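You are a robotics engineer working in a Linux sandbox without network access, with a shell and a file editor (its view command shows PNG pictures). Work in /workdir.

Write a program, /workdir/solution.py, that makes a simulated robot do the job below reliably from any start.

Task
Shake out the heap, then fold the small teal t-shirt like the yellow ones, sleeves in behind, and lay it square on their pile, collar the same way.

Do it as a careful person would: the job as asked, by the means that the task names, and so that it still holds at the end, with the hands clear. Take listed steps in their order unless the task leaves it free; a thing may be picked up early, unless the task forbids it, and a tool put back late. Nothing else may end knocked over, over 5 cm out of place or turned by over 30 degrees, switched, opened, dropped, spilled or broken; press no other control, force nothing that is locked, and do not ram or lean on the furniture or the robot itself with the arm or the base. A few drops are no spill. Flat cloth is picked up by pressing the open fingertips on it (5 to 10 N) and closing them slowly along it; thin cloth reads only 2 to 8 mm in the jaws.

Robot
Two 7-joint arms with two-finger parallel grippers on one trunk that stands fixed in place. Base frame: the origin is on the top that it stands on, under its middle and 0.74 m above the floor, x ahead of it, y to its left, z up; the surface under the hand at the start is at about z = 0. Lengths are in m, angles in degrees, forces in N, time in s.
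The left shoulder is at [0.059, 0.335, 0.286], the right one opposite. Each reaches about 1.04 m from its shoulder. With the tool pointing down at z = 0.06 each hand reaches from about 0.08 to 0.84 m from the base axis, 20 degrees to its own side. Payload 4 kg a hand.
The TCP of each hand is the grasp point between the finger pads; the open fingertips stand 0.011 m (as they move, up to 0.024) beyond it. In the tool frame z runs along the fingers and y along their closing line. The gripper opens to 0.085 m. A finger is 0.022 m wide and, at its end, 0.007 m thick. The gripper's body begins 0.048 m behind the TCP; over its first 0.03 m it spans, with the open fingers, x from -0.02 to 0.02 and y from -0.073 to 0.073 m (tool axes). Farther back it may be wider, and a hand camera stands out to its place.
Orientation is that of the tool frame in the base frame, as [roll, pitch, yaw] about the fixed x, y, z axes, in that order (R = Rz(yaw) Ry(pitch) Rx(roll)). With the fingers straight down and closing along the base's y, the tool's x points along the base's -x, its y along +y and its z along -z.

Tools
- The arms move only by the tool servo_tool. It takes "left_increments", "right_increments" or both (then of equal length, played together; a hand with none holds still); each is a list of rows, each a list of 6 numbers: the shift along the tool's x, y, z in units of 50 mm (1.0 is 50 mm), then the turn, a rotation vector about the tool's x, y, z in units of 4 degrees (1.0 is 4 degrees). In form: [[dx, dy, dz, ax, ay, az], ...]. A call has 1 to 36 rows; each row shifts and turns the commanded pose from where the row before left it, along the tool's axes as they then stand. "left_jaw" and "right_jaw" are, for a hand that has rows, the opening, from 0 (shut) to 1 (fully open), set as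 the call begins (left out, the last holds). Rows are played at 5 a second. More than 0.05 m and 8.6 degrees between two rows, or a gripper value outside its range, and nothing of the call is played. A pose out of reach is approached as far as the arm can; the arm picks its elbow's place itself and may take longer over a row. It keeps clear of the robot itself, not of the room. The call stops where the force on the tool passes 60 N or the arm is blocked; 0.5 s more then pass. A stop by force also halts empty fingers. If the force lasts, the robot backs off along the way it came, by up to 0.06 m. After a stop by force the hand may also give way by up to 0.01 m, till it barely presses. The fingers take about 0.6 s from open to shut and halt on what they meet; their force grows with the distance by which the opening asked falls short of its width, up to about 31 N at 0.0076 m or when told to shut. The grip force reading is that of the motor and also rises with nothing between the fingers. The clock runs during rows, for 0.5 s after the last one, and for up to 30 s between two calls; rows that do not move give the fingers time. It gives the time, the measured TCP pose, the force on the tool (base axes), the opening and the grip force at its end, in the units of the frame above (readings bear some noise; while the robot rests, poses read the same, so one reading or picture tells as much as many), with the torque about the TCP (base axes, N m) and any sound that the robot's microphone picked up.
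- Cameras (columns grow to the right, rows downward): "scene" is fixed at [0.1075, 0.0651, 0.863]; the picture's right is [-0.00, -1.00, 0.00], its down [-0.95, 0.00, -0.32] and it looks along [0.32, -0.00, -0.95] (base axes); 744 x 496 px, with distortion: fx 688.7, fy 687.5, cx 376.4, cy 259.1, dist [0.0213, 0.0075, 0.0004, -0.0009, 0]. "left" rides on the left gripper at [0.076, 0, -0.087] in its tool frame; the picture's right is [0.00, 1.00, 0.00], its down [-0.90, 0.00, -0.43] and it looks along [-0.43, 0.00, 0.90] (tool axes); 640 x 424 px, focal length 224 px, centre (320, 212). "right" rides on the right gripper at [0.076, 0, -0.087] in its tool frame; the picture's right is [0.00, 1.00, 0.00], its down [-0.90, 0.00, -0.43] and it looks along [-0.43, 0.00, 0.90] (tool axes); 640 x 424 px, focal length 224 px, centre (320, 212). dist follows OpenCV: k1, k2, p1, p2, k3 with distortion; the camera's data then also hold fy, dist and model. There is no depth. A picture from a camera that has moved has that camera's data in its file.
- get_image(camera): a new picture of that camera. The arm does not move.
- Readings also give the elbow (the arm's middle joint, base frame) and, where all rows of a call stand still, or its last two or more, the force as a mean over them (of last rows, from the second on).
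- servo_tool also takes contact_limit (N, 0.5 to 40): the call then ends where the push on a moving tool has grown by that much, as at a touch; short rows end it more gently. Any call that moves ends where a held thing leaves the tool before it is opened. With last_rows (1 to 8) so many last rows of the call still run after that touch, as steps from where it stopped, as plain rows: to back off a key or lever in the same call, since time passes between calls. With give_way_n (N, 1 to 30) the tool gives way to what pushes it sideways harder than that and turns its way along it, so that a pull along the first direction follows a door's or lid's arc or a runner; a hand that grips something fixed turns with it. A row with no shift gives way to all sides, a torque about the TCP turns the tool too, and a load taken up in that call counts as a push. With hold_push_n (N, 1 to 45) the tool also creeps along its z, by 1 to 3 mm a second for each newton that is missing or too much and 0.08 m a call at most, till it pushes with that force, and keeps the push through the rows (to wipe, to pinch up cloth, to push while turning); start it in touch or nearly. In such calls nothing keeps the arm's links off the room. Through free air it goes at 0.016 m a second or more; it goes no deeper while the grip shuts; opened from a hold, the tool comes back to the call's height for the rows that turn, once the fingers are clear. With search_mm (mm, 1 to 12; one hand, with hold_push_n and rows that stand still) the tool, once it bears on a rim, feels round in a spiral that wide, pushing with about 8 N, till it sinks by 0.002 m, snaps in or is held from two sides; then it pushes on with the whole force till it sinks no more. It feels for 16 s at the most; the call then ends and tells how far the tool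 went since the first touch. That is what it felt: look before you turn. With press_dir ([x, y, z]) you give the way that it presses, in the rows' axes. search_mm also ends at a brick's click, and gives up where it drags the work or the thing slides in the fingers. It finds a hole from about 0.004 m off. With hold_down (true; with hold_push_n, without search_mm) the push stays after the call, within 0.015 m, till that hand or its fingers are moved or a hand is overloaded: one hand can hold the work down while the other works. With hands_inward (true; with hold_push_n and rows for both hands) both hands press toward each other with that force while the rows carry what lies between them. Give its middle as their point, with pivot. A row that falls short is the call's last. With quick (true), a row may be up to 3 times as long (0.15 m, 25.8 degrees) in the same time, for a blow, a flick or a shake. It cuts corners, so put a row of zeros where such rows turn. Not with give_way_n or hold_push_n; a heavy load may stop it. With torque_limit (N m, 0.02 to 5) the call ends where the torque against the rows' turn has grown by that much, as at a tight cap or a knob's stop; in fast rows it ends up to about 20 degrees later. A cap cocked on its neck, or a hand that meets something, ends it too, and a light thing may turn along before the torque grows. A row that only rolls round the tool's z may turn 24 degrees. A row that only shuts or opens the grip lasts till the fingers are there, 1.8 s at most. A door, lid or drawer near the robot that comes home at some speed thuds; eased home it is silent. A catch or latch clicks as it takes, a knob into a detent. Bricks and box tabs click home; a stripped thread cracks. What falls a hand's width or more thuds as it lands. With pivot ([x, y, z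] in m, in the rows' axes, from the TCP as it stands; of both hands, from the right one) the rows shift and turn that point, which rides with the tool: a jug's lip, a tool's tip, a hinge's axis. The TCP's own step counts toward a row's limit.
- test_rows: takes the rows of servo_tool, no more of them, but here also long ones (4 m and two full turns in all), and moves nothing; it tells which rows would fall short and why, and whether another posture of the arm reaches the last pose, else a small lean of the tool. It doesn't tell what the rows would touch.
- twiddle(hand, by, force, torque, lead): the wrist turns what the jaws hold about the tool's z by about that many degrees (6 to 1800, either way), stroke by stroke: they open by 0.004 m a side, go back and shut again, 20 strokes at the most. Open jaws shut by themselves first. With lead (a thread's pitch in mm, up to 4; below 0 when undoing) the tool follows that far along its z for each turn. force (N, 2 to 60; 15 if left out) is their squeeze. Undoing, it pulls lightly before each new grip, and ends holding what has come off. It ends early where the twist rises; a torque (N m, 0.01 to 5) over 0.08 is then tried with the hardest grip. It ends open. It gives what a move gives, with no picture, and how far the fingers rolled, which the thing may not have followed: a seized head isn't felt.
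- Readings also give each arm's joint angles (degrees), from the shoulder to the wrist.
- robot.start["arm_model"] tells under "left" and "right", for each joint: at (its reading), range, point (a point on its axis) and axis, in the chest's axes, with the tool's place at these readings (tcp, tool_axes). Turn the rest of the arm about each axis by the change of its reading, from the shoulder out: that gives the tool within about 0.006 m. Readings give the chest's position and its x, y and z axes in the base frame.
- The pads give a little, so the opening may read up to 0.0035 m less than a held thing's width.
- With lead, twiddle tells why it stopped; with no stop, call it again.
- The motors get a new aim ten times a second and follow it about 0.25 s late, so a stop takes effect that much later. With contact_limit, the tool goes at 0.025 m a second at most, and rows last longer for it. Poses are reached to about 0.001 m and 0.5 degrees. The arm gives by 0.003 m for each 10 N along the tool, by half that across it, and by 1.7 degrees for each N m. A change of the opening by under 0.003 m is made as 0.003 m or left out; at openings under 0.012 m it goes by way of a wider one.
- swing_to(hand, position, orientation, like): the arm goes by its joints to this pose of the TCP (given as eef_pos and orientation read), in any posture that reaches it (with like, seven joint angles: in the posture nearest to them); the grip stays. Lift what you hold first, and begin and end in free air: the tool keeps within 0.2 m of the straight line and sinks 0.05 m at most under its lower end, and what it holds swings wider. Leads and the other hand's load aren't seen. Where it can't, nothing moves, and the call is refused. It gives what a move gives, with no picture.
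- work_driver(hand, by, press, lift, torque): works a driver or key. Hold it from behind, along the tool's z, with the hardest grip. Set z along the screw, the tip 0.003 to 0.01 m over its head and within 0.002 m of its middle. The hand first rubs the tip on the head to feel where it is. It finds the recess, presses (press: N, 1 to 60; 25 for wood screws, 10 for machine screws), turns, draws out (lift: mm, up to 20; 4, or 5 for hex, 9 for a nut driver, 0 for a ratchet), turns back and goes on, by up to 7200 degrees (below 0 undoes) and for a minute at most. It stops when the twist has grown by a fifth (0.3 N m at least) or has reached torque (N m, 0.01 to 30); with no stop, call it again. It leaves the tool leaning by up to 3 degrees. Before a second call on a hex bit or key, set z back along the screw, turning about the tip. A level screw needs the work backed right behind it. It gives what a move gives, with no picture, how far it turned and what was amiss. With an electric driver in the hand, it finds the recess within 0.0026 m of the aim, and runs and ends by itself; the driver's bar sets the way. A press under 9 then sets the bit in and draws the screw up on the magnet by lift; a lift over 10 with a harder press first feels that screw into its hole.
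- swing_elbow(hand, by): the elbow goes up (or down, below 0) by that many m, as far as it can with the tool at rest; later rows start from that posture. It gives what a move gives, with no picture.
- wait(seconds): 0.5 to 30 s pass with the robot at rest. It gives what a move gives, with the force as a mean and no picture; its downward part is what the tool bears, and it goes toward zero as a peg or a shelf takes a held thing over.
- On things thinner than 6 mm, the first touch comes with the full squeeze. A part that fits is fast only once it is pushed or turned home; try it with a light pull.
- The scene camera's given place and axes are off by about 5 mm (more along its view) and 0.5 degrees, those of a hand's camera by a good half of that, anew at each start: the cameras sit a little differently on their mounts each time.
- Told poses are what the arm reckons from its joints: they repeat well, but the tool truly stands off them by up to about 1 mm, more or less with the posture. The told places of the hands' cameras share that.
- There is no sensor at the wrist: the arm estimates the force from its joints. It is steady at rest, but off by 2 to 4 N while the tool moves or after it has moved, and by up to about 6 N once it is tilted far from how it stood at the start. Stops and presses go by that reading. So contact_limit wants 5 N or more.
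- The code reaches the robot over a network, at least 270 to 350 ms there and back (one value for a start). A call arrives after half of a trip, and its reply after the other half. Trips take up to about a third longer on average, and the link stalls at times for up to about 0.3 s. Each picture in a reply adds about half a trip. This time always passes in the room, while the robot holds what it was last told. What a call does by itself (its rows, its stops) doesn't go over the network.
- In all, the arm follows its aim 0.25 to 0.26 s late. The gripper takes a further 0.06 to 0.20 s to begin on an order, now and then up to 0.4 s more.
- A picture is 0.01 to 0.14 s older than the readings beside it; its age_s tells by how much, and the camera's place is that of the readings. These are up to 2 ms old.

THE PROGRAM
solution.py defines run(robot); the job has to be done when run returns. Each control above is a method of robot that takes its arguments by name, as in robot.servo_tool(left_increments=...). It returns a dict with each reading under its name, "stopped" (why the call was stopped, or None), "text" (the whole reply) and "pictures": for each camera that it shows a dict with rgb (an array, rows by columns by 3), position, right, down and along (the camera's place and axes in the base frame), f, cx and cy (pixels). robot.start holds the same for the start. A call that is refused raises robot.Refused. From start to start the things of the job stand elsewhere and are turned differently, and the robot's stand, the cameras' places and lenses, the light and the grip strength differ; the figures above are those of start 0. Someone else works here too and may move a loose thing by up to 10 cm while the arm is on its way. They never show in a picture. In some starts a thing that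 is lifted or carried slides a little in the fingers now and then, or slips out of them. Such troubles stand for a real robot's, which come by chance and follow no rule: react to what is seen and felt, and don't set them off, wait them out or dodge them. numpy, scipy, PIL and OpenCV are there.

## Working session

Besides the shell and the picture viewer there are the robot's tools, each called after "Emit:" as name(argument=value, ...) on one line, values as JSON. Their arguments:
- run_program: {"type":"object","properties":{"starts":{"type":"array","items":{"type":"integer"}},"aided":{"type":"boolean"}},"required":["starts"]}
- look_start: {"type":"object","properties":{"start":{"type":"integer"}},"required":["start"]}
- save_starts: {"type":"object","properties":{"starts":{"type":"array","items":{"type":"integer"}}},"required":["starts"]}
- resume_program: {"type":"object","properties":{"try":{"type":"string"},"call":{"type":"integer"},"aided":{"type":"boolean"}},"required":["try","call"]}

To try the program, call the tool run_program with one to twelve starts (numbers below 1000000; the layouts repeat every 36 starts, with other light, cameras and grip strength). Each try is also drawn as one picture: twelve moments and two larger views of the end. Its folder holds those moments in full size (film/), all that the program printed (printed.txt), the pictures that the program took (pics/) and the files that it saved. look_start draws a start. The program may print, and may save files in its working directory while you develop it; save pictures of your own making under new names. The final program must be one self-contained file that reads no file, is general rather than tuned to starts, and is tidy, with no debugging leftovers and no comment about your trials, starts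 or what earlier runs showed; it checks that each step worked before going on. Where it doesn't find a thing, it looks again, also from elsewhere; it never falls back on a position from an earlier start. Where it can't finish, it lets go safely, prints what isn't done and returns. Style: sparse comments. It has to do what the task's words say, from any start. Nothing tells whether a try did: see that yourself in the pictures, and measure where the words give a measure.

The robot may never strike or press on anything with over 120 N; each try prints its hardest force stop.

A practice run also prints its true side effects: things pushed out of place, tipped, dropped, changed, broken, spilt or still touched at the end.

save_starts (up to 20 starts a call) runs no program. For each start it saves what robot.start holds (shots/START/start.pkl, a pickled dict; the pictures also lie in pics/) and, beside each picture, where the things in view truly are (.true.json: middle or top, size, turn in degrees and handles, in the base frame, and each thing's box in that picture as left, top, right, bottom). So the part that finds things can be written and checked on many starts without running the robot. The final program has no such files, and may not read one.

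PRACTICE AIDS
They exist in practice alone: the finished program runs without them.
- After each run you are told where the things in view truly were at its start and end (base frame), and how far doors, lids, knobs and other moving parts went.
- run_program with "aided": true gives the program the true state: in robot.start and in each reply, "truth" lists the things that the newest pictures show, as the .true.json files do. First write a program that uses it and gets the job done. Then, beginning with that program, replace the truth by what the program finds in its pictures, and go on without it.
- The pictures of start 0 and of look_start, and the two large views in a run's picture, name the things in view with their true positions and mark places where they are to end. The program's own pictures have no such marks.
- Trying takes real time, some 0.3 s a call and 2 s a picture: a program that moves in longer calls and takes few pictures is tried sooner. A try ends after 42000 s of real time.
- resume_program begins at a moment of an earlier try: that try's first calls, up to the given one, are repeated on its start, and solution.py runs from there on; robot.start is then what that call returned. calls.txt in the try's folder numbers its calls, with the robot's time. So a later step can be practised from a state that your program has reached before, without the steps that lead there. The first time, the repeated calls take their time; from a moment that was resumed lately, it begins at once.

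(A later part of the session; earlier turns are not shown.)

```bash
cd /workdir && sed -n 1,700p solution.py
```

```text
"""Shake out the teal t-shirt, fold it and lay it on the pile of yellow ones.

A hand's pose is [x, y, z, yaw, lean_x, lean_y]: the place of the shut fingertips' lowest edge,
the heading of the tool's x and the way in which the fingers lean out of the vertical (degrees).
"""
from collections import namedtuple
from contextlib import suppress
from heapq import heappop, heappush
from itertools import combinations, product

import cv2
import numpy as np
from scipy import ndimage
from scipy.optimize import minimize
from scipy.spatial.distance import cdist
from scipy.spatial.transform import Rotation
from scipy.stats import theilslopes

HANDS = ("left", "right")
OTHER = {"left": "right", "right": "left"}
SIDE = {"left": 1, "right": -1}
BASES = {hand: np.array([0.06, 0.33 * SIDE[hand]]) for hand in HANDS}
SHOULDER_Z, UPPER_ARM, FOREARM, WRIST, FINGERTIP = 0.286, 0.421, 0.3144, 0.3095, 0.0248
FULL_OPENING = 0.085
CLEAR_Z = 0.13


class Trouble(Exception):
    """A step did not work; the job goes on from a fresh look."""


class Blocked(Trouble):
    """An arm could not follow its rows."""


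def first(items):
    return items[0]


def wrap(angle):
    return (angle + 180.0) % 360.0 - 180.0


def heading(v):
    return np.degrees(np.arctan2(v[..., 1], v[..., 0]))


def along(angle):
    return np.stack([np.cos(np.radians(angle)), np.sin(np.radians(angle))], -1)


def length(v):
    return np.sqrt(np.einsum("...i,...i", v, v))


def cross(a, b):
    return a[:, [1, 2, 0]] * b[:, [2, 0, 1]] - a[:, [2, 0, 1]] * b[:, [1, 2, 0]]


def unit(v):
    return v / (length(v)[..., None] + 1e-12)


def turned(v, angle):
    return np.asarray(v, float) @ np.array([along(angle), along(angle + 90)])


def pose(xy, z, yaw, lean=(0.0, 0.0)):
    return np.array([*xy, z, yaw, *lean], float)


def shifted(poses, xy=(0, 0), z=0.0):
    return {hand: q + pose(xy, z, 0) for hand, q in poses.items()}


# ---------------------------------------------------------------- what the arms can reach

HAND_BALLS = np.array([[0, 0, -0.005, 0.025], [0, 0.035, -0.07, 0.033], [0, -0.035, -0.07, 0.033],
                       [-0.01, 0, -0.13, 0.055], [0.078, 0, -0.10, 0.03], [0.045, 0, -0.17, 0.05],
                       [0, 0, -0.22, 0.045], [0, 0, -0.31, 0.055]])
RADII = np.r_[HAND_BALLS[:, 3], 0.045, 0.045, 0.05, 0.07, 0.05, 0.05, 0.05]
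TRUNK_BALLS = [[0.01, 0, 0.03, 0.06], [0.01, 0, 0.1, 0.06]] + [[-0.02, 0, z, 0.03] for z in np.arange(0.2, 0.9, 0.08)]
BASE_BALLS = {hand: [[*BASES[hand], z, r] for z, r in ((0.03, 0.056), (0.1, 0.056), (0.17, 0.054), (0.27, 0.07))]
              for hand in HANDS}
FIXED_BALLS = {hand: np.array(TRUNK_BALLS + BASE_BALLS[OTHER[hand]]) for hand in HANDS}


def tool_frames(poses):
    """TCP places and tool axes of fingertip poses."""
    poses = np.atleast_2d(poses)
    (c, s), o = along(poses[:, 3]).T, np.zeros(len(poses))
    tilt = Rotation.from_rotvec(np.stack([poses[:, 5], -poses[:, 4], o], 1), degrees=True).as_matrix()
    axes = tilt @ np.stack([c, s, o, s, -c, o, o, o, o - 1], 1).reshape(-1, 3, 3)
    tcp = poses[:, :3] - axes[:, :, 2] * FINGERTIP
    tcp[:, :2] += axes[:, :2, 0] * 0.0066 * np.clip(axes[:, 2:, 0] / 0.25, -1, 1)
    tcp[:, 2] += 0.011 * np.abs(axes[:, 2, 0])
    return tcp, axes


def skimming(q):
    """The pose in which the lower of two tilted, open fingertips just meets the table."""
    return q + pose((0, 0), 0.036 * abs(tool_frames(q)[1][0, 2, 1]) - 0.0055, 0)


def unwound(hand, xy, yaw):
    out = heading(xy - BASES[hand])
    return out + wrap(yaw - out)


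def gaps(these, these_radii, those, those_radii):
    """Least gap between each of these sets of balls and each of those."""
    d = cdist(np.concatenate(these.swapaxes(0, 1)), np.concatenate(those))
    d = d.reshape(len(these_radii), len(these), len(those), -1)
    d -= these_radii[:, None, None, None]
    return (d.min(0) - those_radii).min(2)


def elbow_up(hand, poses):
    """Joint angles, wrist and elbow of an arm that stays in one upright plane."""
    def angle(a, b, axis):
        return np.degrees(np.arctan2((cross(a, b) * axis).sum(1), (a * b).sum(1)))

    tcp, axes = tool_frames(poses)
    fingers, shoulder = axes[:, :, 2], np.append(BASES[hand], SHOULDER_Z)
    wrist = tcp - fingers * WRIST
    v = wrist - shoulder
    reach, out = length(v), unit(v * [1, 1, 0])
    cosine = (UPPER_ARM ** 2 + reach ** 2 - FOREARM ** 2) / (2 * UPPER_ARM * reach)
    rise = np.arcsin(v[:, 2] / reach) + np.arccos(np.clip(cosine, -1, 1))
    upper = out * np.cos(rise)[:, None] + np.outer(np.sin(rise), [0, 0, 1])
    elbow, normal = shoulder + UPPER_ARM * upper, out[:, [1, 0, 2]] * [-1, 1, 0]
    forearm = unit(wrist - elbow)
    hinge, side = unit(cross(forearm, fingers)), SIDE[hand]
    joints = [-side * heading(out), 90 - np.degrees(rise), 0 * rise, angle(upper, forearm, normal),
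              side * angle(normal, hinge, forearm), angle(forearm, fingers, hinge),
              side * angle(cross(fingers, hinge), axes[:, :, 0], fingers)]
    return np.array(joints), wrist, elbow


def posture(hand, poses):
    """Room left to the arm's limits (m) and balls that cover the arm."""
    poses, shoulder = np.atleast_2d(poses), np.append(BASES[hand], SHOULDER_Z)
    tcp, axes = tool_frames(poses)
    joints, wrist, elbow = elbow_up(hand, poses)
    wound = SIDE[hand] * (heading(poses[:, :2] - BASES[hand]) - poses[:, 3])
    j5, j6, j7 = np.abs([joints[4], joints[5], wound + wrap(joints[6] - wound)])
    reach, radius = length(wrist - shoulder), length(wrist[:, :2] - BASES[hand])
    balls = tcp[:, None] + HAND_BALLS[:, :3] @ axes.transpose(0, 2, 1)
    to_base = (length(balls[:, :, :2] - BASES[hand]) - HAND_BALLS[:, 3]).min(1) - 0.07
    to_base = np.minimum(to_base, length(poses[:, :2] - BASES[hand]) - 0.092)
    to_table = (balls[:, 1:, 2] - HAND_BALLS[1:, 3]).min(1) - 0.025
    links = [wrist + (elbow - wrist) * t for t in (0.25, 0.5, 0.75, 1)]
    links += [elbow + (shoulder - elbow) * t for t in (0.25, 0.5, 0.75)]
    balls, fixed = np.concatenate([balls, np.stack(links, 1)], 1), FIXED_BALLS[hand]
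    to_trunk = gaps(balls, RADII, fixed[None, :, :3], fixed[:, 3])[:, 0] - 0.01
    room = np.min([0.722 - reach, reach - 0.262, radius - 0.15, to_base, to_table, to_trunk, 0.002 * (112 - j6),
                   0.002 * (j6 - 10), 0.001 * (125 - j5), 0.001 * (164 - j7)], 0)
    return room, balls


def strain(room, steepness=1500):
    return np.maximum(0.03 - room, 0) ** 2 * 1500 + np.maximum(-room, 0) * steepness


def meeting(left, right):
    """Strain of each posture of the left arm beside each of the right; no arm is to pass over the other."""
    def from_top(a, b):
        return gaps(a[:, 9:, :2], RADII[9:], b[:, :, :2], RADII)

    over = np.minimum(from_top(left, right), from_top(right, left).T)
    return strain(gaps(left, RADII, right, RADII) - 0.005) + strain(over + 0.02, 300)


def path_strain(path):
    (room_l, balls_l), (room_r, balls_r) = (posture(hand, [poses[hand] for poses in path]) for hand in HANDS)
    return strain(room_l) + strain(room_r) + np.diag(meeting(balls_l, balls_r))


def swing(start, goal, steps=8):
    """Poses from start to goal, each hand going round its arm's base."""
    def polar(hand, q):
        out = heading(q[:2] - BASES[hand])
        return np.array([out, length(q[:2] - BASES[hand]), q[2], q[3] - out, *turned(q[4:], -out)])

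    def between(hand, t):
        p = polar(hand, start[hand]) * (1 - t) + polar(hand, goal[hand]) * t
        return pose(BASES[hand] + along(p[0]) * p[1], p[2], p[3] + p[0], turned(p[4:], p[0]))

    return [{hand: between(hand, k / steps) for hand in HANDS} for k in range(1, steps + 1)]


def aside(hand):
    return pose(BASES[hand] + 0.38 * along(25 * SIDE[hand]), 0.36, 25 * SIDE[hand])


def view_pose(hand, target, height, turn=0.0):
    """Cost and pose that show the target in the part of the picture which the fingers leave free."""
    out = heading(target - BASES[hand])
    options, costs = [], []
    for slant, lower in product(range(-24, 45, 4), (0, 0.05, 0.1, 0.15)):
        q = pose((0, 0), 0, out + turn, along(out) * slant + along(out + turn) * 8.5)
        (tcp,), (axes,) = tool_frames(q)
        camera = np.append(target - along(out) * (height - lower) * np.tan(np.radians(slant)), height - lower)
        q[:3] = camera - tcp - axes @ [0.076, 0, -0.087]
        options.append(q)
        costs.append((slant / 30) ** 2 + lower * 10)
    costs = costs + strain(posture(hand, options)[0])
    return costs.min(), options[costs.argmin()]


# ---------------------------------------------------------------- moving

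class Arms:
    def __init__(self, robot):
        self.robot = robot
        self.read(robot.start)

    def read(self, reply):
        self.reply, self.at = reply, {}
        for hand in HANDS:
            axes = Rotation.from_euler("xyz", reply[hand + "_orientation"], degrees=True).as_matrix()
            lean = unit(axes[:2, 2]) * np.degrees(np.arccos(np.clip(-axes[2, 2], -1, 1)))
            yaw = heading(Rotation.from_rotvec([-lean[1], lean[0], 0], degrees=True).apply(axes[:, 0]))
            q = pose((0, 0), 0, yaw, lean)
            q[:3] = reply[hand + "_eef_pos"] - tool_frames(q)[0][0]
            by_joint = heading(q[:2] - BASES[hand]) - SIDE[hand] * reply[hand + "_joint angles"][6]
            q[3] = by_joint + wrap(yaw - by_joint)
            self.at[hand] = q

    def width(self, hand):
        return self.reply[hand + "_width"]

    def force(self, hand):
        return np.array(self.reply[hand + "_contact_force"])

    def picture(self, camera):
        return self.robot.get_image(camera=camera)["pictures"][camera]

    def play(self, path, jaw=None, **options):
        """Run a path of poses, one for each row."""
        for row in range(0, len(path), 36):
            part, call = path[row:row + 36], dict(options)
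            for hand in part[0]:
                tcp, axes = tool_frames([self.at[hand]] + [poses[hand] for poses in part])
                back = axes[:-1].transpose(0, 2, 1)
                shifts = (back @ np.diff(tcp, axis=0)[:, :, None])[:, :, 0]
                turns = Rotation.from_matrix(back @ axes[1:]).as_rotvec(degrees=True)
                call[hand + "_increments"] = np.c_[shifts / 0.05, turns / 4].tolist()
                if length(shifts).max() > 0.0495 or length(turns).max() > 8.5:
                    call["quick"] = True
                if jaw is not None:
                    call[hand + "_jaw"] = jaw / FULL_OPENING
            try:
                self.read(self.robot.servo_tool(**call))
            except self.robot.Refused as refusal:
                raise Trouble(f"a move was refused: {refusal}")
            stopped = self.reply["stopped"]
            if stopped and "other arm" not in stopped:
                raise Trouble(stopped)
            if stopped or "out of reach" in self.reply["text"] and self.distance(part[-1]) > 0.01:
                raise Blocked("a hand fell short of its aim")

    def distance(self, poses):
        return max(length((q - self.at[hand]) * [1, 1, 1, 0.001, 0.001, 0.001]) for hand, q in poses.items())

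    def move(self, *stops, step=0.04, turn=8.0, jaw=None, tries=3):
        """Go straight from stop to stop."""
        path, last = [], self.at
        for stop in stops:
            change = {hand: stop[hand] - last[hand] for hand in stop}
            rows = int(np.ceil(max(max(length(d[:3]) / step, length(d[3:]) * 1.1 / turn, 1) for d in change.values())))
            path += [{hand: last[hand] + change[hand] * k / rows for hand in stop} for k in range(1, rows + 1)]
            last = stop
        pauses = [row for row in range(12, len(path) - 4, 12) if min(q[2] for q in path[row].values()) > 0.27]
        try:
            for start, end in zip([0] + pauses, pauses + [len(path)]):
                if start:
                    self.raise_elbows(0.12)
                self.play(path[start:end], jaw)
        except Blocked:
            if not tries or not self.raise_elbows():
                raise
            done = np.argmin([self.distance(poses) for poses in path])
            self.move(*path[done:], step=step, turn=turn, tries=tries - 1)

    def stay(self, rows, jaw=None, hands=HANDS, **options):
        self.play([{hand: self.at[hand] for hand in hands}] * rows, jaw, **options)

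    def swing_to(self, hand, q, like):
        (tcp,), (axes,) = tool_frames(q)
        with suppress(self.robot.Refused):
            self.read(self.robot.swing_to(hand=hand, position=tcp.tolist(), like=like.tolist(),
                                          orientation=Rotation.from_matrix(axes).as_euler("xyz", degrees=True).tolist()))

    def raise_elbows(self, drift=0.03):
        """Rows let the elbows drift; bring them back up in small steps, which keep the tools in place."""
        raised = False
        for hand, q in self.at.items():
            joints, _, elbow = elbow_up(hand, q)
            if length(elbow[0] - self.reply[hand + "_elbow"]) > drift:
                now, raised = np.array(self.reply[hand + "_joint angles"]), True
                for like in np.linspace(now, joints[:, 0], 2 + int(np.abs(joints[:, 0] - now).max() / 25))[1:]:
                    self.swing_to(hand, q, like)
        return raised

    def swing_by_joints(self, goal):
        for hand in HANDS + HANDS[:1]:
            if self.distance({hand: goal[hand]}) > 0.005:
                self.swing_to(hand, goal[hand], elbow_up(hand, goal[hand])[0][:, 0])

    def rise(self):
        if min(q[2] for q in self.at.values()) < CLEAR_Z - 0.01:
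            goal = {hand: pose(q[:2], max(q[2], CLEAR_Z), q[3], q[4:]) for hand, q in self.at.items()}
            try:
                self.move(goal)
            except Blocked:
                self.swing_by_joints({hand: q + pose(unit(aside(hand)[:2] - q[:2]) * 0.04, 0, 0)
                                      for hand, q in goal.items()})

    def travel(self, goal, jaw=None):
        """Take the empty hands through free air, by a way that keeps the arms apart."""
        self.rise()
        start, goal, rest = self.at, {**self.at, **goal}, {hand: aside(hand) for hand in HANDS}
        routes = [[goal], [rest, goal]]
        for hand in HANDS:
            other = OTHER[hand]
            routes += [[{**start, hand: goal[hand]}, goal], [{**goal, other: rest[other]}, goal],
                       [{**start, other: rest[other]}, goal],
                       [{**start, other: rest[other]}, {**goal, other: rest[other]}, goal],
                       [{**start, hand: rest[hand]}, rest, {**goal, other: rest[other]}, goal]]
        paths = [sum((swing(a, b) for a, b in zip([start] + route, route)), []) for route in routes]
        path = min(paths, key=lambda p: path_strain(p).max() + 0.03 * len(p))
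        try:
            self.move(*path, step=0.1, turn=20, jaw=jaw)
        except Blocked:
            self.swing_by_joints(goal)
            if self.distance(goal) > 0.02:
                self.swing_by_joints(rest)
< truncated lines 339-423 >
..."]) * y + picture["cy"]


def colours(picture, points, on_hand=True):
    """The picture's colours at a raster of points, and which of them it shows."""
    u, v = (np.clip(w, -9, 9999).astype(np.float32) for w in project(picture, points))
    rows, columns = picture["rgb"].shape[:2]
    seen = (u > 1) & (u < columns - 2) & (v > 1) & (v < rows - 2)
    if on_hand:
        seen &= v < picture["cy"] + 18 + np.maximum(np.abs(u - picture["cx"]) - 115, 0)
    return cv2.remap(np.asarray(picture["rgb"], np.float32), u, v, cv2.INTER_LINEAR), seen


def from_above(picture, z, on_hand=True):
    return colours(picture, np.dstack([GRID, np.full(GRID.shape[:2], z)]), on_hand)


def tealness(rgb):
    red, green, blue = np.moveaxis(cv2.GaussianBlur(rgb, (0, 0), 0.7), -1, 0)
    return 0.6 * green + 0.35 * blue - red - 4


def find_table(pictures):
    """The table is the bright area on which all pictures agree, up to its straight edges."""
    bright, dark = np.zeros((2, *GRID.shape[:2]), bool)
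    near = length(GRID - [0.3, 0]) < 0.2
    for picture in pictures:
        rgb, seen = from_above(picture, 0)
        green = cv2.GaussianBlur(rgb, (0, 0), 1)[..., 1]
        light = green > 0.6 * np.percentile(green[seen & near], 70)
        bright |= seen & light
        dark |= seen & ~light & (tealness(rgb) < 0)
    core = grown(main_part(grown(bright & ~dark, -0.06)), 0.06)
    border, table = dark & grown(core, 0.004), np.ones_like(core)
    for _ in range(5):
        lines = cv2.HoughLines(border.astype(np.uint8), 2, np.radians(0.5), 100)
        if lines is None:
            break
        offset, angle = lines[0].ravel()[:2]
        beyond = (GRID - CORNER) @ [np.sin(angle), np.cos(angle)] - offset * CELL
        beyond *= -np.sign(beyond[core].mean())
        border &= np.abs(beyond) > 0.02
        if (beyond[core] > 0).mean() < 0.1:
            table &= beyond < 0
    return table & grown(core, 0.3)


def pile_evidence(picture, table, on_hand=True):
    """Rasters of edges towards yellow (two) and of dark seams."""
    rgb, seen = from_above(picture, PILE_TOP - 0.004, on_hand)
    red, green, blue = np.moveaxis(cv2.GaussianBlur(rgb, (0, 0), 1.3), -1, 0)
    hue = np.degrees(np.arctan2(1.732 * (green - blue), np.maximum(2 * red - green - blue, 1)))
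    slope = np.array(np.gradient(hue + 0.2 * (green - blue)))
    seams = np.tanh((cv2.GaussianBlur(green + blue, (0, 0), 4) - green - blue) / 10)
    usable = grown(seen & table & (tealness(rgb) < 0), -0.008)
    return np.array([*(slope / np.sqrt((slope ** 2).sum(0) + 2.0)), seams], np.float32) * usable


def pile_marks():
    rim, seam = resampled(closed(FOLDED), 0.005), resampled(NECKLINE, 0.005)
    return (rim[1:] + rim[:-1]) / 2, turned(unit(np.diff(rim, axis=0)), 90), seam


def pile_score(evidence, frame):
    rim, inward, seam = pile_marks()
    rim, inward = frame.world(rim), turned(inward, frame.angle)
    edges = sample(evidence[0], rim) * inward[:, 0] + sample(evidence[1], rim) * inward[:, 1]
    return edges.mean() + 0.2 * sample(evidence[2], frame.world(seam)).mean()


def refined(score, frame, reach=1, tries=150):
    """The nearby frame with the highest score, after that score."""
    def moved(p):
        return Frame(frame.origin + p[:2] * 0.005, frame.angle + p[2] * 2)

    best = minimize(lambda p: -score(moved(p)), np.zeros(3), method="Nelder-Mead",
                    options=dict(initial_simplex=np.eye(4, 3, -1) * reach, xatol=0.03, fatol=1, maxfev=tries))
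    return -best.fun, moved(best.x)


def find_pile(evidence):
    """Score, lead over the opposite collar direction, and frame of the best match to a folded shirt."""
    rim, inward, _ = pile_marks()
    soft = [cv2.GaussianBlur(layer, (0, 0), 1.5)[::2, ::2] for layer in evidence[:2]]
    peaks = []
    for angle in range(0, 360, 8):
        cells = tuple(np.round(turned(rim, angle) / (2 * CELL)).astype(int).T + 30)
        match = 0
        for layer, weights in zip(soft, turned(inward, angle).T):
            kernel = np.zeros((61, 61), np.float32)
            np.add.at(kernel, cells, weights)
            match = match + cv2.filter2D(layer, -1, kernel, borderType=cv2.BORDER_CONSTANT)
        peaks.append((match.max(), angle, GRID[::2, ::2].reshape(-1, 2)[match.argmax()]))
    fits = [refined(lambda f: pile_score(evidence, f), Frame(place - along(angle) * flip / 180 * 0.015, angle + flip))
            for _, angle, place in sorted(peaks, key=first)[-3:] for flip in (0, 180)]
    score, frame = max(fits, key=first)
    return score, score - max(s for s, f in fits if abs(wrap(f.angle - frame.angle)) > 60), frame


def crease(picture, frame, side, near):
    """Points (u, distance from the axis) of a side's edge that a hand camera sees from close by."""
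    u, v = np.meshgrid(np.arange(0.02, 0.39, 0.002), np.arange(0.04, 0.16, 0.001), indexing="ij")
    rgb, seen = colours(picture, np.dstack([frame.world(np.dstack([u, side * v])), np.full(u.shape, 0.008)]))
    teal = ndimage.binary_opening(seen & (tealness(rgb) > 0), np.ones((3, 3)))
    rows, columns = np.arange(len(u)), (teal * v).argmax(1)
    clear = ndimage.minimum_filter1d(seen, 15, mode="constant")[rows, columns]
    return np.c_[u[:, 0], v[0, columns]][clear & (np.abs(u[:, 0] - near) < 0.09)]


Corner = namedtuple("Corner", "place inward turn")
Match = namedtuple("Match", "mean worst overhang frame")


class Cloth:
    """The teal shirt as seen from above; later pictures fill in what the first does not show."""

    def __init__(self, pictures, table, z=0.005):
        rgb, seen = from_above(pictures[0], z)
        for more, shown in (from_above(picture, z) for picture in pictures[1:]):
            rgb, seen = np.where(seen[..., None], rgb, more), seen | shown
        strength, (red, green, _) = tealness(rgb), np.moveaxis(cv2.GaussianBlur(rgb, (0, 0), 0.7), -1, 0)
        # Under a colour cast white things are faintly teal as well.
        pale = red > 0.84 * green
        teal = seen & (strength > 0) & grown(~pale, 0.004) & grown(table, 0.05)
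        teal &= main_part(grown(teal, 0.004), np.maximum(strength, 0))
        self.mask = grown(grown(ndimage.binary_fill_holes(teal), -0.003), 0.003)
        self.area = self.mask.sum() * CELL ** 2
        self.found = self.area > 0.008
        if self.found:
            self.unseen = GRID[grown(self.mask, 0.008) & ~seen]
            self.depth = depth(self.mask)
            self.pattern = pale & (self.depth > 0.006)
            self.pale, self.light = pale, rgb[..., 1]
            rim = max(cv2.findContours(self.mask.astype(np.uint8), cv2.RETR_EXTERNAL, cv2.CHAIN_APPROX_NONE)[0], key=len)
            rim = resampled(closed(CORNER + CELL * rim[:, 0, ::-1]), CELL)[:-1]
            self.rim = ndimage.gaussian_filter1d(rim, 1, axis=0, mode="wrap")
            self.middle = (rim.min(0) + rim.max(0)) / 2

    def shows_print(self):
        return self.pattern.sum() * CELL ** 2 > 0.001

    def corners(self):
        """Place, inward direction and turn (degrees) of each corner that sticks out."""
        ahead, behind = unit(np.roll(self.rim, -10, 0) - self.rim), unit(np.roll(self.rim, 10, 0) - self.rim)
        inward = unit(ahead + behind)
        turn = np.degrees(np.arccos(np.clip(-(ahead * behind).sum(1), -1, 1)))
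        turn *= sample(self.depth, self.rim + 0.008 * inward) > 0
        peaks = (turn == ndimage.maximum_filter1d(turn, 17, mode="wrap")) & (turn > 25)
        return [Corner(self.rim[i], inward[i], turn[i]) for i in np.flatnonzero(peaks)]

    def misfit(self, frame, points, cap=0.015):
        return np.minimum(np.abs(sample(self.depth, frame.world(points))), cap)

    def fit(self, frame, points):
        return refined(lambda f: -self.misfit(f, points).mean(), frame, 2)[1]

    def match(self, outline, angle):
        """Mean misfit, worst misfit (both without the sleeves), overhang and frame of the outline's best fit."""
        marks = resampled(closed(outline), 0.01)
        marks = marks[(marks[:, 0] < 0.24) | (np.abs(marks[:, 1]) < 0.11)]
        middle = (outline.min(0) + outline.max(0)) / 2
        centre = GRID[self.mask].mean(0)
        fits = [self.fit(Frame(centre - turned(middle, a), a), marks) for a in (angle, angle - 20, angle + 20)]
        frame = self.fit(min(fits, key=lambda f: self.misfit(f, marks).mean()), marks)
        misfit = self.misfit(frame, marks, 0.05)
        return Match(misfit.mean(), misfit.max(), -sample(depth(filled(frame.world(outline))), self.rim).min(), frame)

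    def packet(self, angle):
        """The match to a folded shirt of the cloth's own length and width, and that size."""
        frame, u = self.match(PACKET, angle).frame, np.linspace(0.25, 0.39, 15)
        size = np.array([np.ptp(frame.local(self.rim)[:, 0]), np.median(self.edge(frame, 1, u) + self.edge(frame, -1, u))])
        middle = np.array([PACKET_MIDDLE, 0])
        return self.match(middle + (PACKET - middle) * size / np.ptp(PACKET, axis=0), frame.angle), size

    def hem(self):
        """The best straight edge of the body's width between two square sides: its flaw and frame."""
        def marks(half):
            return resampled(mirrored([(0.14, -half), (0, -half)]), 0.012)

        def flaw(frame, half):
            return self.misfit(frame, marks(half), 0.04).mean() / 0.005 + abs(half - BODY_HALF) / 0.025

        options = []
        for angle in range(0, 360, 4):
            u, v = turned(self.rim, -angle).T
            sides = v[(u > u.min() + min(0.03, np.ptp(u) / 2)) & (u < u.min() + 0.1)]
            origin = turned((u.min() + 0.004, (sides.min() + sides.max()) / 2), angle)
            options.append((Frame(origin, angle), np.ptp(sides) / 2))
        frame, half = min(options, key=lambda option: flaw(*option))
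        frame = self.fit(frame, marks(half))
        return flaw(frame, half), frame

    def lies_face_down(self, hem):
        """The print is on the front; the top of the shirt may be turned over onto the body or under it."""
        top = np.median(self.ends(hem, [-0.09, -0.07, 0.07, 0.09])[1])
        chest = hem.world(list(product(np.linspace(top - 0.14, top - 0.008, 40), np.linspace(-0.03, 0.03, 20))))
        printed = sample(self.pale, chest).mean() > 0.013
        lines = 1 - cv2.GaussianBlur(self.light, (0, 0), 1) / (cv2.GaussianBlur(self.light, (0, 0), 3) + 1)
        u, slope, v = np.meshgrid(np.arange(0.05, top - 0.03, 0.002), np.linspace(0, 0.7, 12), np.linspace(0.06, 0.14, 30))
        shoulders = min(sample(lines, hem.world(np.stack([u + slope * (v - 0.1), side * v], -1))).mean(2).max()
                        for side in (1, -1))
        return not printed if top > 0.31 else printed == (shoulders > 0.028)

    def outermost(self, frame, way, free):
        """A grip just inside the free place that lies farthest along this way in the frame."""
        way, inner = turned(unit(np.array(way, float)), frame.angle), self.depth > 0.007
        return GRID[inner][(GRID[inner] @ way + 3 * np.minimum(free[inner] + 0.005, 0)).argmax()]

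    def edge(self, frame, side, u):
        """How far the cloth reaches to one side of the frame's axis, at each u."""
        v = np.arange(0, 0.3, 0.001)
        points = np.stack(np.broadcast_arrays(np.reshape(u, (-1, 1)), side * v), -1)
        return np.squeeze(((sample(self.depth, frame.world(points)) > 0) * v).max(1))

    def ends(self, frame, v):
        """Where the cloth begins and ends along the frame's axis, at each v."""
        u = np.arange(-0.3, 0.6, 0.001)
        points = np.stack(np.broadcast_arrays(u, np.reshape(v, (-1, 1))), -1)
        inside = sample(self.depth, frame.world(points)) > 0
        return u[inside.argmax(1)], u[::-1][inside[:, ::-1].argmax(1)]

    def collar(self, frame):
        """How far to the left of the frame's axis the collar lies; 0 unless both of its tips show."""
        v = np.arange(-0.12, 0.12, 0.001)
        top = self.ends(frame, v)[1]
        top = ndimage.gaussian_filter1d(np.where(top < 0.55, top, np.median(top) - 0.02), 1.5)
        middle, half = np.meshgrid(np.arange(-0.04, 0.04, 0.001), np.arange(0.04, 0.058, 0.001))
        slope = (np.interp(middle + half, v, top) - np.interp(middle - half, v, top)) / (2 * half)
        tips = np.min([[np.interp(tip, v, top) + slope.clip(-0.12, 0.12) * step - np.interp(tip + step, v, top)
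                        for step in (0.013, -0.013)] for tip in (middle + half, middle - half)], 1).reshape(2, -1)
        best = np.minimum(tips, 0.006).sum(0).argmax()
        return middle.ravel()[best] * (tips[:, best].min() > 0.001)

    def strip(self, frame):
        """The frame along the middle of the folded strip, from its hem, with its half width there and its length."""
        u = np.linspace(0.03, 0.37, 25)
        left, right = self.edge(frame, 1, u), self.edge(frame, -1, u)
        slope, offset = theilslopes((left - right) / 2, u)[:2]
        frame = Frame(frame.world((0, offset)), frame.angle + np.degrees(slope))
        near, far = self.ends(frame, np.linspace(-0.07, 0.07, 29))
        hem = np.median(near)
        return Frame(frame.world((hem, 0)), frame.angle), (left[0] + right[0]) / 2, far.max() - hem


# ---------------------------------------------------------------- planning for two hands

# Two grips at a height; the fingers may be tilted about the line between them, best by the first of the tilts.
# Thick cloth needs more length to bend out of fingers that trail less: bend is that length for each degree.
Hold = namedtuple("Hold", "a b z tilts bend", defaults=[0.0])
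Plan = namedtuple("Plan", "cost hands legs")
UPRIGHT, ANY_TILT = np.array([0]), np.array([0, 18, -18, 36, -36, 52, -52, 68, -68])
SCOOP, TRAILING = np.array([18, 10, 26]), np.array([20, 32, 8, -4, -16, -28])
SLANTS = np.array([-30, -15, 0, 10, 20, 30, 40])
ORDERS = (HANDS, HANDS[::-1])


def hold_across(frame, u, half, z, tilts=ANY_TILT, bend=0.0):
    return Hold(*frame.world([(u, half), (u, -half)]), z, tilts * np.sign(half), bend)


def held(at, hands):
    return Hold(at[hands[0]][:2], at[hands[1]][:2], at[hands[0]][2], ANY_TILT)


def hand_options(hand, place, hold, inward, yaws):
    """For each yaw and each slant towards the other hand, the two best poses, with their costs and balls."""
    yaw, slant, tilt = (x.ravel() for x in np.meshgrid(yaws, SLANTS, hold.tilts, indexing="ij"))
    across = along(heading(hold.a - hold.b) - 90)
    places = place + np.outer(hold.tilts[0] - tilt, across * hold.bend)
    poses = np.c_[places, np.full(len(yaw), hold.z), yaw, np.outer(slant, inward) + np.outer(tilt, across)]
    room, balls = posture(hand, poses)
    liking = ((slant - 5) / 35) ** 2 + ((tilt - hold.tilts[0]) / 25) ** 2
    if hold.z < 0.06:
        room = np.minimum(room, posture(hand, poses + pose((0, 0), CLEAR_Z, 0))[0] + 0.005)
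    else:
        liking *= 0.3
    costs = (strain(room) + liking).reshape(-1, len(hold.tilts))
    best = (costs.argsort(1)[:, :2] + np.arange(len(costs))[:, None] * len(hold.tilts)).reshape(len(yaws), -1)
```

```bash
cd /workdir && sed -n 895,1389p solution.py
```

```text
                outline, grips = mirrored([(hang, 0.08), (0, 0.03)]) + line, np.array([(0, 0), (hang - 0.05, 0)]) + line
            costs = [lambda f: best_plan([Hold(*f.world(grips[[0, -1]]), 0, UPRIGHT)]).cost,
                     lambda f: plan_holds([start] + laying(f, half, hang), hands, False, at).cost / 2,
                     lambda f: plan_holds([start] + laying(f, half, hang), hands, True, at).cost]
            sites.append((*self.search(outline, grips, costs, 150, 1), hands))
        return min(sites, key=first)


# ---------------------------------------------------------------- the job

# How far off the result may be at each attempt: a doubtful one is done again while attempts are left.
LEEWAYS = (0.018, 0.019, 0.021, 0.023, 0.025)


class Job:
    def __init__(self, robot):
        self.arms = Arms(robot)
        self.table = self.room = self.cloth = self.laid = None
        self.misses = 0
        self.aim = Frame(np.zeros(2), -1.0)

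    # looking

    def survey(self, x=0.47, y=0.25):
        self.arms.travel({hand: view_pose(hand, np.array([x, y * SIDE[hand]]), 0.62)[1] for hand in HANDS})
        return [self.arms.picture(hand) for hand in HANDS]

    def view(self, target, height, choice=0):
        views = [(*view_pose(hand, target, height), hand) for hand in HANDS]
        _, q, hand = sorted(views, key=lambda view: view[0] + 0.1 * length(target - BASES[view[2]]))[choice]
        with suppress(Blocked):
            self.arms.travel({hand: q, OTHER[hand]: aside(OTHER[hand])})
        return self.arms.picture(hand)

    def evidence(self, pictures):
        scene = pile_evidence(self.arms.picture("scene"), self.table, on_hand=False)
        return scene + sum(pile_evidence(picture, self.table) for picture in pictures)

    def locate_pile(self, guess):
        evidence = []
        for choice, height in ((0, 0.42), (1, 0.5), (0, 0.34)):
            evidence.append(pile_evidence(self.view(guess, height, choice), self.table))
            score, lead, pile = find_pile(np.mean(evidence[-2:], 0))
            if score > 0.9 - 0.08 * len(evidence) and lead > 0.11 and length(pile.origin - guess) < 0.06:
                self.room = Room(self.table, pile)
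                return pile
            guess = pile.origin if score > 0.5 else guess
        raise Trouble("the pile was not found")

    def pile_moved(self):
        """Check on the pile from where the hands are."""
        evidence, old = self.evidence([self.arms.picture(hand) for hand in HANDS]), self.room.pile
        score, _, pile = find_pile(evidence * (length(GRID - old.origin) < 0.3))
        stays = refined(lambda f: pile_score(evidence, f), old)
        if score < 0.7 or length((stays[1] if stays[0] > score - 0.3 else pile).origin - old.origin) < 0.022:
            return False
        pile = Frame(pile.origin, old.angle + wrap(2 * (pile.angle - old.angle)) / 2)
        self.room = Room(self.table, refined(lambda f: pile_score(evidence, f), pile)[1])
        return True

    def set_up(self):
        pictures = []
        for x, y in ((0.47, 0.25), (0.36, 0.48), (0.62, 0.3)):
            pictures += self.survey(x, y)
            self.table = find_table(pictures)
            self.cloth = Cloth(pictures, self.table)
            with suppress(Trouble):
                self.locate_pile(find_pile(self.evidence(pictures[-2:]))[2].origin)
            if self.room and self.cloth.found:
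                return self.look(self.cloth.middle, 0.45)
        raise Trouble("the teal shirt was not found" if self.room else "the pile was not found")

    def look(self, target, height=0.62, z=0.005):
        for attempt in range(4):
            pictures = [self.view(target, height, attempt // 2)]
            cloth = Cloth(pictures, self.table, z)
            if not cloth.found:
                cloth = Cloth(self.survey(), self.table, z)
            elif length(cloth.middle - target) < 0.08 or attempt == 3:
                if len(cloth.unseen):
                    cloth = Cloth(pictures + [self.view((target + cloth.unseen.mean(0)) / 2, 0.62)], self.table, z)
                self.cloth = cloth
                return cloth
            if cloth.found:
                target = cloth.middle
        raise Trouble("the teal shirt was not found")

    def still_there(self, hand, q):
        picture = self.arms.picture(hand)
        rgb, seen = from_above(picture, q[2] + 0.005)
        near = seen & (length(GRID - q[:2]) < 0.05) & ~grown(self.cloth.pattern, 0.02)
        cells, teal = GRID[near], tealness(rgb)[near] > 0
        rays = np.linspace(cells, (cells + np.array(picture["position"][:2])) / 2, 8)
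        wrong = np.where(teal, sample(self.cloth.depth, rays).max(0) < -0.012, self.cloth.depth[near] > 0.012)
        return wrong.sum() * CELL ** 2 < 4e-4 * (1 + self.misses) ** 2

    # gripping

    def holding(self):
        return [hand for hand in HANDS if 0.0006 < self.arms.width(hand) < 0.02]

    def check_grip(self, hands=HANDS):
        if len(self.holding()) < len(hands):
            raise Trouble("the cloth is not in the fingers")

    def grasp(self, poses, opening, hands=HANDS, press=True):
        """Come down on the cloth and shut the fingers; after a miss they take in more of it."""
        arms = self.arms
        try:
            arms.travel(shifted(poses, z=CLEAR_Z), opening + 0.008 * min(self.misses, 2))
            arms.raise_elbows()
            poses = {hand: poses[hand] for hand in hands}
            arms.move(shifted(poses, z=0.06))
            if not all([self.still_there(hand, q) for hand, q in poses.items()]):
                raise Trouble("the shirt is no longer where it was seen")
            arms.move(shifted(poses, z=0.02), shifted(poses, z=0.002))
            if press:
                arms.stay(2, hands=hands, hold_push_n=7)
                arms.stay(1, 0, hands, hold_push_n=7)
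            else:
                arms.stay(1, 0, hands)
            self.check_grip(hands)
        except Trouble:
            self.misses += 1
            self.let_go()
            raise
        self.misses = 0

    def let_go(self, onward=None, opening=0.03):
        """Open the fingers; drawn away onward, they lay the pinched edge down flat."""
        self.arms.stay(1, opening if onward is None else 0.6 * opening)
        if onward is not None:
            with suppress(Blocked):
                at = self.arms.at
                self.arms.move(shifted(at, onward * 0.018, 0.012), shifted(at, onward * 0.03, 0.04), step=0.012, jaw=opening)
        self.arms.rise()

    def carry(self, holds, hands, step=0.04, **options):
        plan = plan_holds([held(self.arms.at, hands)] + holds, hands, at=self.arms.at, **options)
        self.arms.move(*sum(plan.legs[1:], []), step=step)

    def recover(self, trouble):
        """Lay out what is still held, free the hands and look again."""
        print(f"Going on from a fresh look: {trouble}.")
        with suppress(Trouble):
            if self.holding():
                self.lay_out()
        self.put_down()
        self.look(self.cloth.middle)

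    def put_down(self):
        with suppress(Trouble):
            if self.holding():
                self.arms.move({hand: pose(q[:2], min(q[2], 0.12), q[3], q[4:]) for hand, q in self.arms.at.items()})
        self.let_go()

    # opening the shirt

    def span(self):
        return length(self.arms.at["left"][:2] - self.arms.at["right"][:2])

    def line(self):
        return unit(self.arms.at["left"][:2] - self.arms.at["right"][:2])

    def lifting(self, grips, hands, height, width, then=(), level=0.0):
        """The plan for taking up two places of the cloth, so that it hangs free, with room to be spread."""
        pull = 0.6 * (self.cloth.middle - np.mean(grips, 0))
        facing = np.clip(wrap(heading((grips[0] - grips[1]) * SIDE[hands[0]]) - 90), -20, 20)
        spans = (min(0.9 * length(grips[0] - grips[1]), width), width)
        holds = [Hold(*grips, level, UPRIGHT), Hold(*(0.96 * grips + 0.04 * grips[::-1] + pull), 0.28, ANY_TILT)]
        ways = [holds + [hanging(hands, x, facing, span, height) for span in spans] + list(then) for x in (0.34, 0.42)]
        return plan_holds(min(ways, key=lambda way: plan_holds(way, hands, False).cost), hands)

    def lift(self, plan, hands=HANDS, opening=0.03):
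        self.grasp(plan.legs[0][0], opening, hands)
        self.arms.move(*plan.legs[1], *plan.legs[2])
        self.arms.raise_elbows()
        self.check_grip(hands)
        self.pile_moved()

    def spread(self, limit):
        """Draw the hands apart until the cloth is taut."""
        def widen(by):
            self.arms.move({hand: q + pose(self.line() * SIDE[hand] * by / 2, 0, 0) for hand, q in self.arms.at.items()})

        def tension():
            return (self.arms.force("right") - self.arms.force("left"))[:2] @ self.line() / 2

        readings, taut = [tension()], False
        while self.span() < limit - 0.004 and len(readings) < 30:
            widen(min(0.008 if taut else 0.02, limit - self.span()))
            excess = tension() - max(np.median(readings), 0.6)
            if excess > (1.8 if taut else 3.2):
                widen(-min(0.007 * excess - 0.005, 0.025))
                break
            taut = excess > 1.5
            readings.append(tension())

    def shake(self):
        across = turned(self.line(), -90)
        with suppress(Blocked):
            self.arms.play([shifted(self.arms.at, across * 0.055 * k) for k in (1, 1, -1, -1, 1, 1, -1, -1, 0, 0)])

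    def lay(self, frame, hands, half, hang):
        holds = laying(frame, half, hang)
        above = holds[0]._replace(z=hang + 0.04)
        self.carry([held(self.arms.at, hands)._replace(z=hang + 0.06), above] + holds, hands)
        self.laid = frame if len(self.holding()) == 2 and half > 0.19 else None
        self.let_go(-along(frame.angle))

    def lay_out(self):
        holding = self.holding()
        half = self.span() / 2 if len(holding) == 2 else 0.13
        hang = 0.38 if half > 0.19 else 0.44
        _, frame, hands = self.room.lay_site(half, hang, holding, self.arms.at)
        self.lay(frame, hands, half, hang)
        self.look(frame.world((hang - 0.24, 0)))

    def far_pairs(self):
        """Pairs of grips, best first: far apart, and off the line by which the cloth was last stretched in vain."""
        corners = [c._replace(place=c.place + c.inward * INSET) for c in self.cloth.corners()]
        corners = [c for c in corners if sample(self.room.for_fingers, c.place)[0] > -0.012]
        pairs = []
        for p, q in combinations(corners, 2):
            grips = np.array([p.place, q.place])
            merit = length(p.place - q.place) + (min(p.turn, 80) + min(q.turn, 80)) / 2000
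            if self.laid:
                merit += 2 * self.laid.local(grips)[:, 0].max()
            if length(p.place - q.place) > 0.14:
                pairs.append((-merit, grips))
        return sorted(pairs, key=first)[:6]

    def shake_out(self, pairs):
        """Take the cloth by the best pair of grips that the arms manage, spread it, shake it and lay it out."""
        best = (np.inf, None, None)
        for (demerit, grips), hands in product(pairs, ORDERS):
            if demerit < best[0]:
                cost = self.lifting(grips, hands, 0.46, 0.54).cost
                if cost < 60:
                    best = min(best, (demerit + max(cost - 10, cost / 10) / 200, grips, hands), key=first)
        _, grips, hands = best
        if hands:
            _, site, order = self.room.lay_site(0.23, 0.38)
            self.lift(self.lifting(grips, hands, 0.46, 0.54, laying(site, 0.23 if hands == order else -0.23, 0.38)))
            self.spread(0.56)
        else:
            self.lift_anywhere()
        self.shake()
        self.check_grip(HANDS[:1])
        self.lay_out()

    def lift_anywhere(self):
        """Take the cloth with one hand, where its fingers have room on the table or on the pile."""
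        room = np.minimum(np.maximum(self.room.for_fingers, self.room.on_pile - 0.03), self.cloth.depth - 0.005)
        place = GRID.reshape(-1, 2)[(np.minimum(room, 0.012) - 0.02 * length(GRID - [0.4, 0])).argmax()]
        level = 0.008 + PILE_TOP * (sample(self.room.on_pile, place)[0] > -0.03)
        plans = [self.lifting(np.array([place, place + 0.28 * along(way * SIDE[hands[1]])]), hands, 0.5, 0.26, level=level)
                 for hands, way in product(ORDERS, (55, 90, 125))]
        plan = min(plans, key=first)
        self.lift(plan, plan.hands[:1], 0.045)

    def lay_by_hem(self, hem):
        """Hang the shirt from its hem and lay it flat, face down."""
        grips = np.array([self.cloth.outermost(hem, (-1, side), self.room.for_fingers) for side in (1, -1)])
        way = 1 if self.cloth.lies_face_down(hem) else -1
        plans = []
        for hands in ORDERS:
            cost, site = self.room.fold_site(hands[::way])
            plan = self.lifting(grips, hands, 0.48, 0.3, laying(site, 0.148 * way, HEM_HANG))
            plans.append((cost + plan.cost, plan))
        plan = min(plans, key=first)[1]
        self.lift(plan)
        self.spread(0.301)
        hands = plan.hands[::way]
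        site = self.room.fold_site(hands)[1]
        self.lay(site, hands, self.span() / 2, HEM_HANG)
        self.look(site.world((BODY_LENGTH / 2, 0)))

    def open_out(self):
        """Shake the shirt out until its hem shows, then lay it flat. Gives its frame."""
        by_hem = 0
        for attempt in range(12):
            flaw, hem = self.cloth.hem()
            flat = self.cloth.match(SPREAD, hem.angle)
            leeway = 1 + 0.08 * attempt
            if flat.mean < 0.0038 * leeway and flat.worst < 0.0145 * leeway and not self.cloth.shows_print():
                return flat.frame
            try:
                if flaw > 1.3 or self.cloth.area < 0.06:
                    by_hem = 0
                    self.shake_out(self.far_pairs())
                elif by_hem < 2:
                    by_hem += 1
                    self.lay_by_hem(hem)
                else:
                    by_hem = 0
                    sleeves = np.array([self.cloth.outermost(hem, (0.6, side), self.room.for_fingers) for side in (1, -1)])
                    self.shake_out([(-2, sleeves)] + self.far_pairs())
            except Trouble as trouble:
                self.recover(trouble)
        raise Trouble("the shirt would not lie flat")

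    # folding

    def fold(self, holds, opening, trim=None):
        plan = best_plan(holds)
        keys = [leg[-1] for leg in plan.legs]
        self.grasp(keys[0], opening)
        ways = {hand: length(keys[2][hand][:2] - keys[0][hand][:2]) for hand in HANDS}
        arch, path = holds[1].z / ways[plan.hands[0]], []
        for angle in np.linspace(0, np.pi, max(9, int(max(ways.values()) / 0.022)))[1:]:
            weights = [max(np.cos(angle), 0), 1 - abs(np.cos(angle)), max(-np.cos(angle), 0)]
            path.append({hand: weights @ np.array([key[hand] for key in keys]) for hand in HANDS})
            for hand in HANDS:
                path[-1][hand][2] = holds[2].z * angle / np.pi + arch * ways[hand] * np.sin(angle)
        try:
            self.arms.move(*path)
            if trim:
                trim()
        except Trouble:
            with suppress(Trouble):
                self.arms.move(*path[np.argmin([self.arms.distance(poses) for poses in path])::-1])
            self.let_go(unit(holds[0].a - holds[2].a))
            raise
        self.let_go(unit(holds[2].a - holds[0].a))

    def trim_crease(self, frame, side, wanted, sleeve, drop):
        """Draw the held flap on, as far as the hands' cameras show that its crease still lies too far out."""
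        for gain, blind in ((1.5, 1), (2.4, 0.7), (2.4, 0), (2.0, 0)):
            goal, worst = {}, 0
            for hand, q in self.arms.at.items():
                u, picture = frame.local(q[:2])[0], self.arms.picture(hand)
                edge = crease(picture, frame, side, u)
                if len(edge) > 5:
                    excess = np.median(edge[:, 1] - np.interp(edge[:, 0], *wanted))
                    if u > BODY_LENGTH / 2:
                        # The raised sleeve hides its crease, so the way that the hand has come counts as well.
                        halfway = (sleeve + side * frame.local(np.array(picture["position"][:2]))[1]) / 2
                        excess = 0.57 * excess + 0.36 * (halfway + 0.007 - np.interp(u, *wanted))
                else:
                    excess = blind * (0.008 + 0.015 * u)
                goal[hand] = q + pose(along(frame.angle - 90 * side) * np.clip(gain * excess, -0.012, 0.04), 0, 0)
                worst = max(worst, abs(excess))
            self.arms.move(goal, step=0.015)
            if worst < 0.005:
                break
        self.arms.move(shifted(self.arms.at, z=-drop))

    def fold_side(self, frame, side):
        """Fold one side in by its hem corner and its sleeve."""
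        cloth = self.cloth
        v = cloth.edge(frame, side, 0.025) - INSET
        hem = (cloth.ends(frame, side * v)[0][0] + INSET, v)
        u = np.linspace(0.3, 0.35, 11)
        reach = np.minimum(cloth.edge(frame, side, u), cloth.edge(frame, side, u + 0.012)) - INSET
        free = sample(self.room.for_fingers, frame.world(np.c_[u, side * reach]))
        reach += np.clip(free + 0.004, np.minimum(0.155 - reach, 0), 0)
        best = (reach + 0.6 * u).argmax()
        sleeve = (u[best], reach[best])
        marks, creases = np.array([0.03, 0.24, 0.34]), np.array([0.0855, 0.092, 0.0905])
        if side < 0:
            opposite = np.median([cloth.edge(frame, 1, marks + step) for step in (-0.01, 0, 0.01)], 0)
            creases += 0.004 + np.clip(creases - opposite, -0.008, 0.008)
        creases += np.clip(0.7 * side * cloth.collar(frame), -0.005, 0.012) * marks / 0.4
        ends = (2 * creases[0] + 0.038 - hem[1], 2 * creases[2] + 0.068 - sleeve[1])
        self.fold(side_fold(frame, side, hem, sleeve, ends), 0.03,
                  lambda: self.trim_crease(frame, side, (marks, creases + 0.006), sleeve[1], 0.008 + 0.003 * side))

    def fold_up(self, frame):
        """Fold both sides with their sleeves onto the back, then the hem up to the shoulders."""
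        stage = 0
        for _ in range(7):
            try:
                if stage < 2:
                    self.fold_side(frame, (1, -1)[stage])
                else:
                    frame, half, total = self.cloth.strip(frame)
                    self.fold(half_fold(frame, half, total), 0.04)
            except Trouble as trouble:
                print(f"Checking the fold: {trouble}.")
            if stage < 2:
                self.look(frame.world((BODY_LENGTH / 2, 0)))
            else:
                self.look(frame.world((PACKET_MIDDLE, 0)), 0.45, 0.01)
            for stage in (stage + 1, stage):
                match = self.cloth.match(STAGES[stage], frame.angle)
                if match.mean < 0.008 and match.worst < 0.03 and (stage < 2 or match.overhang < 0.03):
                    break
            else:
                raise Trouble("a fold came out untidy")
            if stage == 3:
                return self.packet(frame.angle)
            frame = match.frame
        raise Trouble("the shirt could not be folded")

    # stacking

    def target(self):
        return Frame(self.room.pile.world(self.aim.origin), self.room.pile.angle + self.aim.angle)

    def take_packet(self, frame):
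        """Take the packet by its fold, deep enough to hold the folded sides too. Gives the plan and the grip."""
        for deeper in (0, 0.006, 0.012):
            start, end = self.cloth.ends(frame, np.linspace(-0.07, 0.07, 29))
            left, right = (self.cloth.edge(frame, side, np.median(start) + 0.03) for side in (1, -1))
            fold = Frame(frame.world((np.median(start), (left - right) / 2 + 0.003)), frame.angle)
            grip = ((left + right) / 2 - 0.023, PACKET_BITE + deeper, end.max() - np.median(start))
            plan = best_plan(off_table(fold, *grip[:2]) + onto_pile(self.target(), *grip), firm=PACKET_FIRM)
            poses = {hand: skimming(q) for hand, q in plan.legs[0][0].items()}
            with suppress(Trouble):
                self.grasp(poses, 0.058 + 2 * deeper, press=False)
                if min(self.arms.width(hand) for hand in HANDS) > 0.0046 - deeper / 6:
                    return plan, grip
                self.let_go(-along(frame.angle), 0.05)
            self.look(frame.origin, 0.45, 0.01)
            frame = self.packet(frame.angle)
        raise Trouble("the folded shirt could not be taken up")

    def packet(self, angle):
        match, size = self.cloth.packet(angle)
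        flattened = size + 0.01
        if match.worst > 0.03 or match.overhang > 0.022 or np.abs(flattened - np.ptp(PILE_BOX, axis=0)).max() > 0.025:
            raise Trouble("the folded shirt is untidy")
        turn = np.clip(2 / 3 * wrap(angle - match.frame.angle), -2, 2)
        return Frame(match.frame.world((PACKET_MIDDLE, 0)), match.frame.angle + turn)

    def stack(self, frame):
        self.locate_pile(self.room.pile.origin)
        plan, (half, bite, size) = self.take_packet(frame)
        self.arms.move(*sum(plan.legs[1:4], []))
        self.arms.raise_elbows()
        self.check_grip()
        self.pile_moved()
        # The thicker the grip, the more of the packet's length is gathered in it.
        bite += np.clip(5 * (np.mean([self.arms.width(hand) for hand in HANDS]) - 0.0069), -0.006, 0.006)
        self.carry(onto_pile(self.target(), half, bite, size), plan.hands, 0.02, firm=PACKET_FIRM)
        self.let_go(-along(self.room.pile.angle), 0.04)

    def pat_flat(self):
        """Pat the shirt down with the open fingertips, from its middle to the fold."""
        pile, options = self.room.pile, []
        places = pile.world(list(product((0.02, -0.015, -0.045, -0.072, -0.098), (0.016, -0.016))))
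        for hand, turn, tilt in product(HANDS, (0, 180), (0, 15, -15)):
            yaw, lean = unwound(hand, pile.origin, pile.angle + turn), tilt * along(pile.angle)
            poses = [pose(place, PILE_TOP + z, yaw, lean) for place in places for z in (0.04, 0, 0, 0.04)]
            options.append((strain(posture(hand, poses)[0]).max() + abs(tilt) / 30, hand, poses))
        _, hand, poses = min(options, key=first)
        with suppress(Trouble):
            self.arms.travel({hand: poses[0] + pose((0, 0), 0.06, 0), OTHER[hand]: aside(OTHER[hand])}, FULL_OPENING)
            self.arms.raise_elbows()
            self.arms.move(*[{hand: q} for q in poses], step=0.012)

    def inspect(self, leeway):
        """Check the shirt's shape and place on the pile; another attempt would aim off by part of the miss."""
        pile = self.room.pile
        cloth = self.look(pile.origin, 0.45, PILE_TOP + 0.012)
        match, rim = cloth.packet(pile.angle)[0], pile.local(cloth.rim)
        misses, turn = np.array([rim.min(0), rim.max(0)]) - PILE_BOX, wrap(match.frame.angle - pile.angle)
        if not cloth.shows_print() or match.overhang > 0.015 or match.worst > leeway:
            raise Trouble("it did not keep its shape")
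        self.aim = Frame(self.aim.origin - np.clip(0.6 * misses.mean(0), -0.01, 0.01),
                         self.aim.angle - np.clip(0.5 * turn, -2, 2))
        collar, chest = cloth.collar(match.frame), match.frame.local(GRID[cloth.pattern].mean(0))[1]
        on_pile = pile.local(match.frame.world((BODY_LENGTH, collar)))[1]
        if max(abs(collar), abs(chest), abs(on_pile) - 0.005) > leeway:
            raise Trouble("its collar is not in the middle")
        if np.abs([*misses, misses[1] - misses[0]]).max() > leeway or abs(turn) > 7:
            raise Trouble("its edges are off those of the pile")
        # A collar that hangs over sags, and looks shorter than it is.
        if (misses * [[-1, -1], [1.3, 1]]).max() > leeway - 0.002:
            raise Trouble("it hangs over the pile")

    def run(self):
        self.set_up()
        for leeway in LEEWAYS:
            try:
                self.stack(self.fold_up(self.open_out()))
                self.pat_flat()
                return self.inspect(leeway)
            except Trouble as trouble:
                if leeway == LEEWAYS[-1]:
                    raise
                self.recover(trouble)


def run(robot):
    job = Job(robot)
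    try:
        job.run()
    except Exception as trouble:
        with suppress(Trouble):
            job.put_down()
        print(f"The teal shirt does not lie neatly folded on the pile: {trouble}.")
    with suppress(Trouble):
        job.arms.travel({hand: aside(hand) for hand in HANDS})
```

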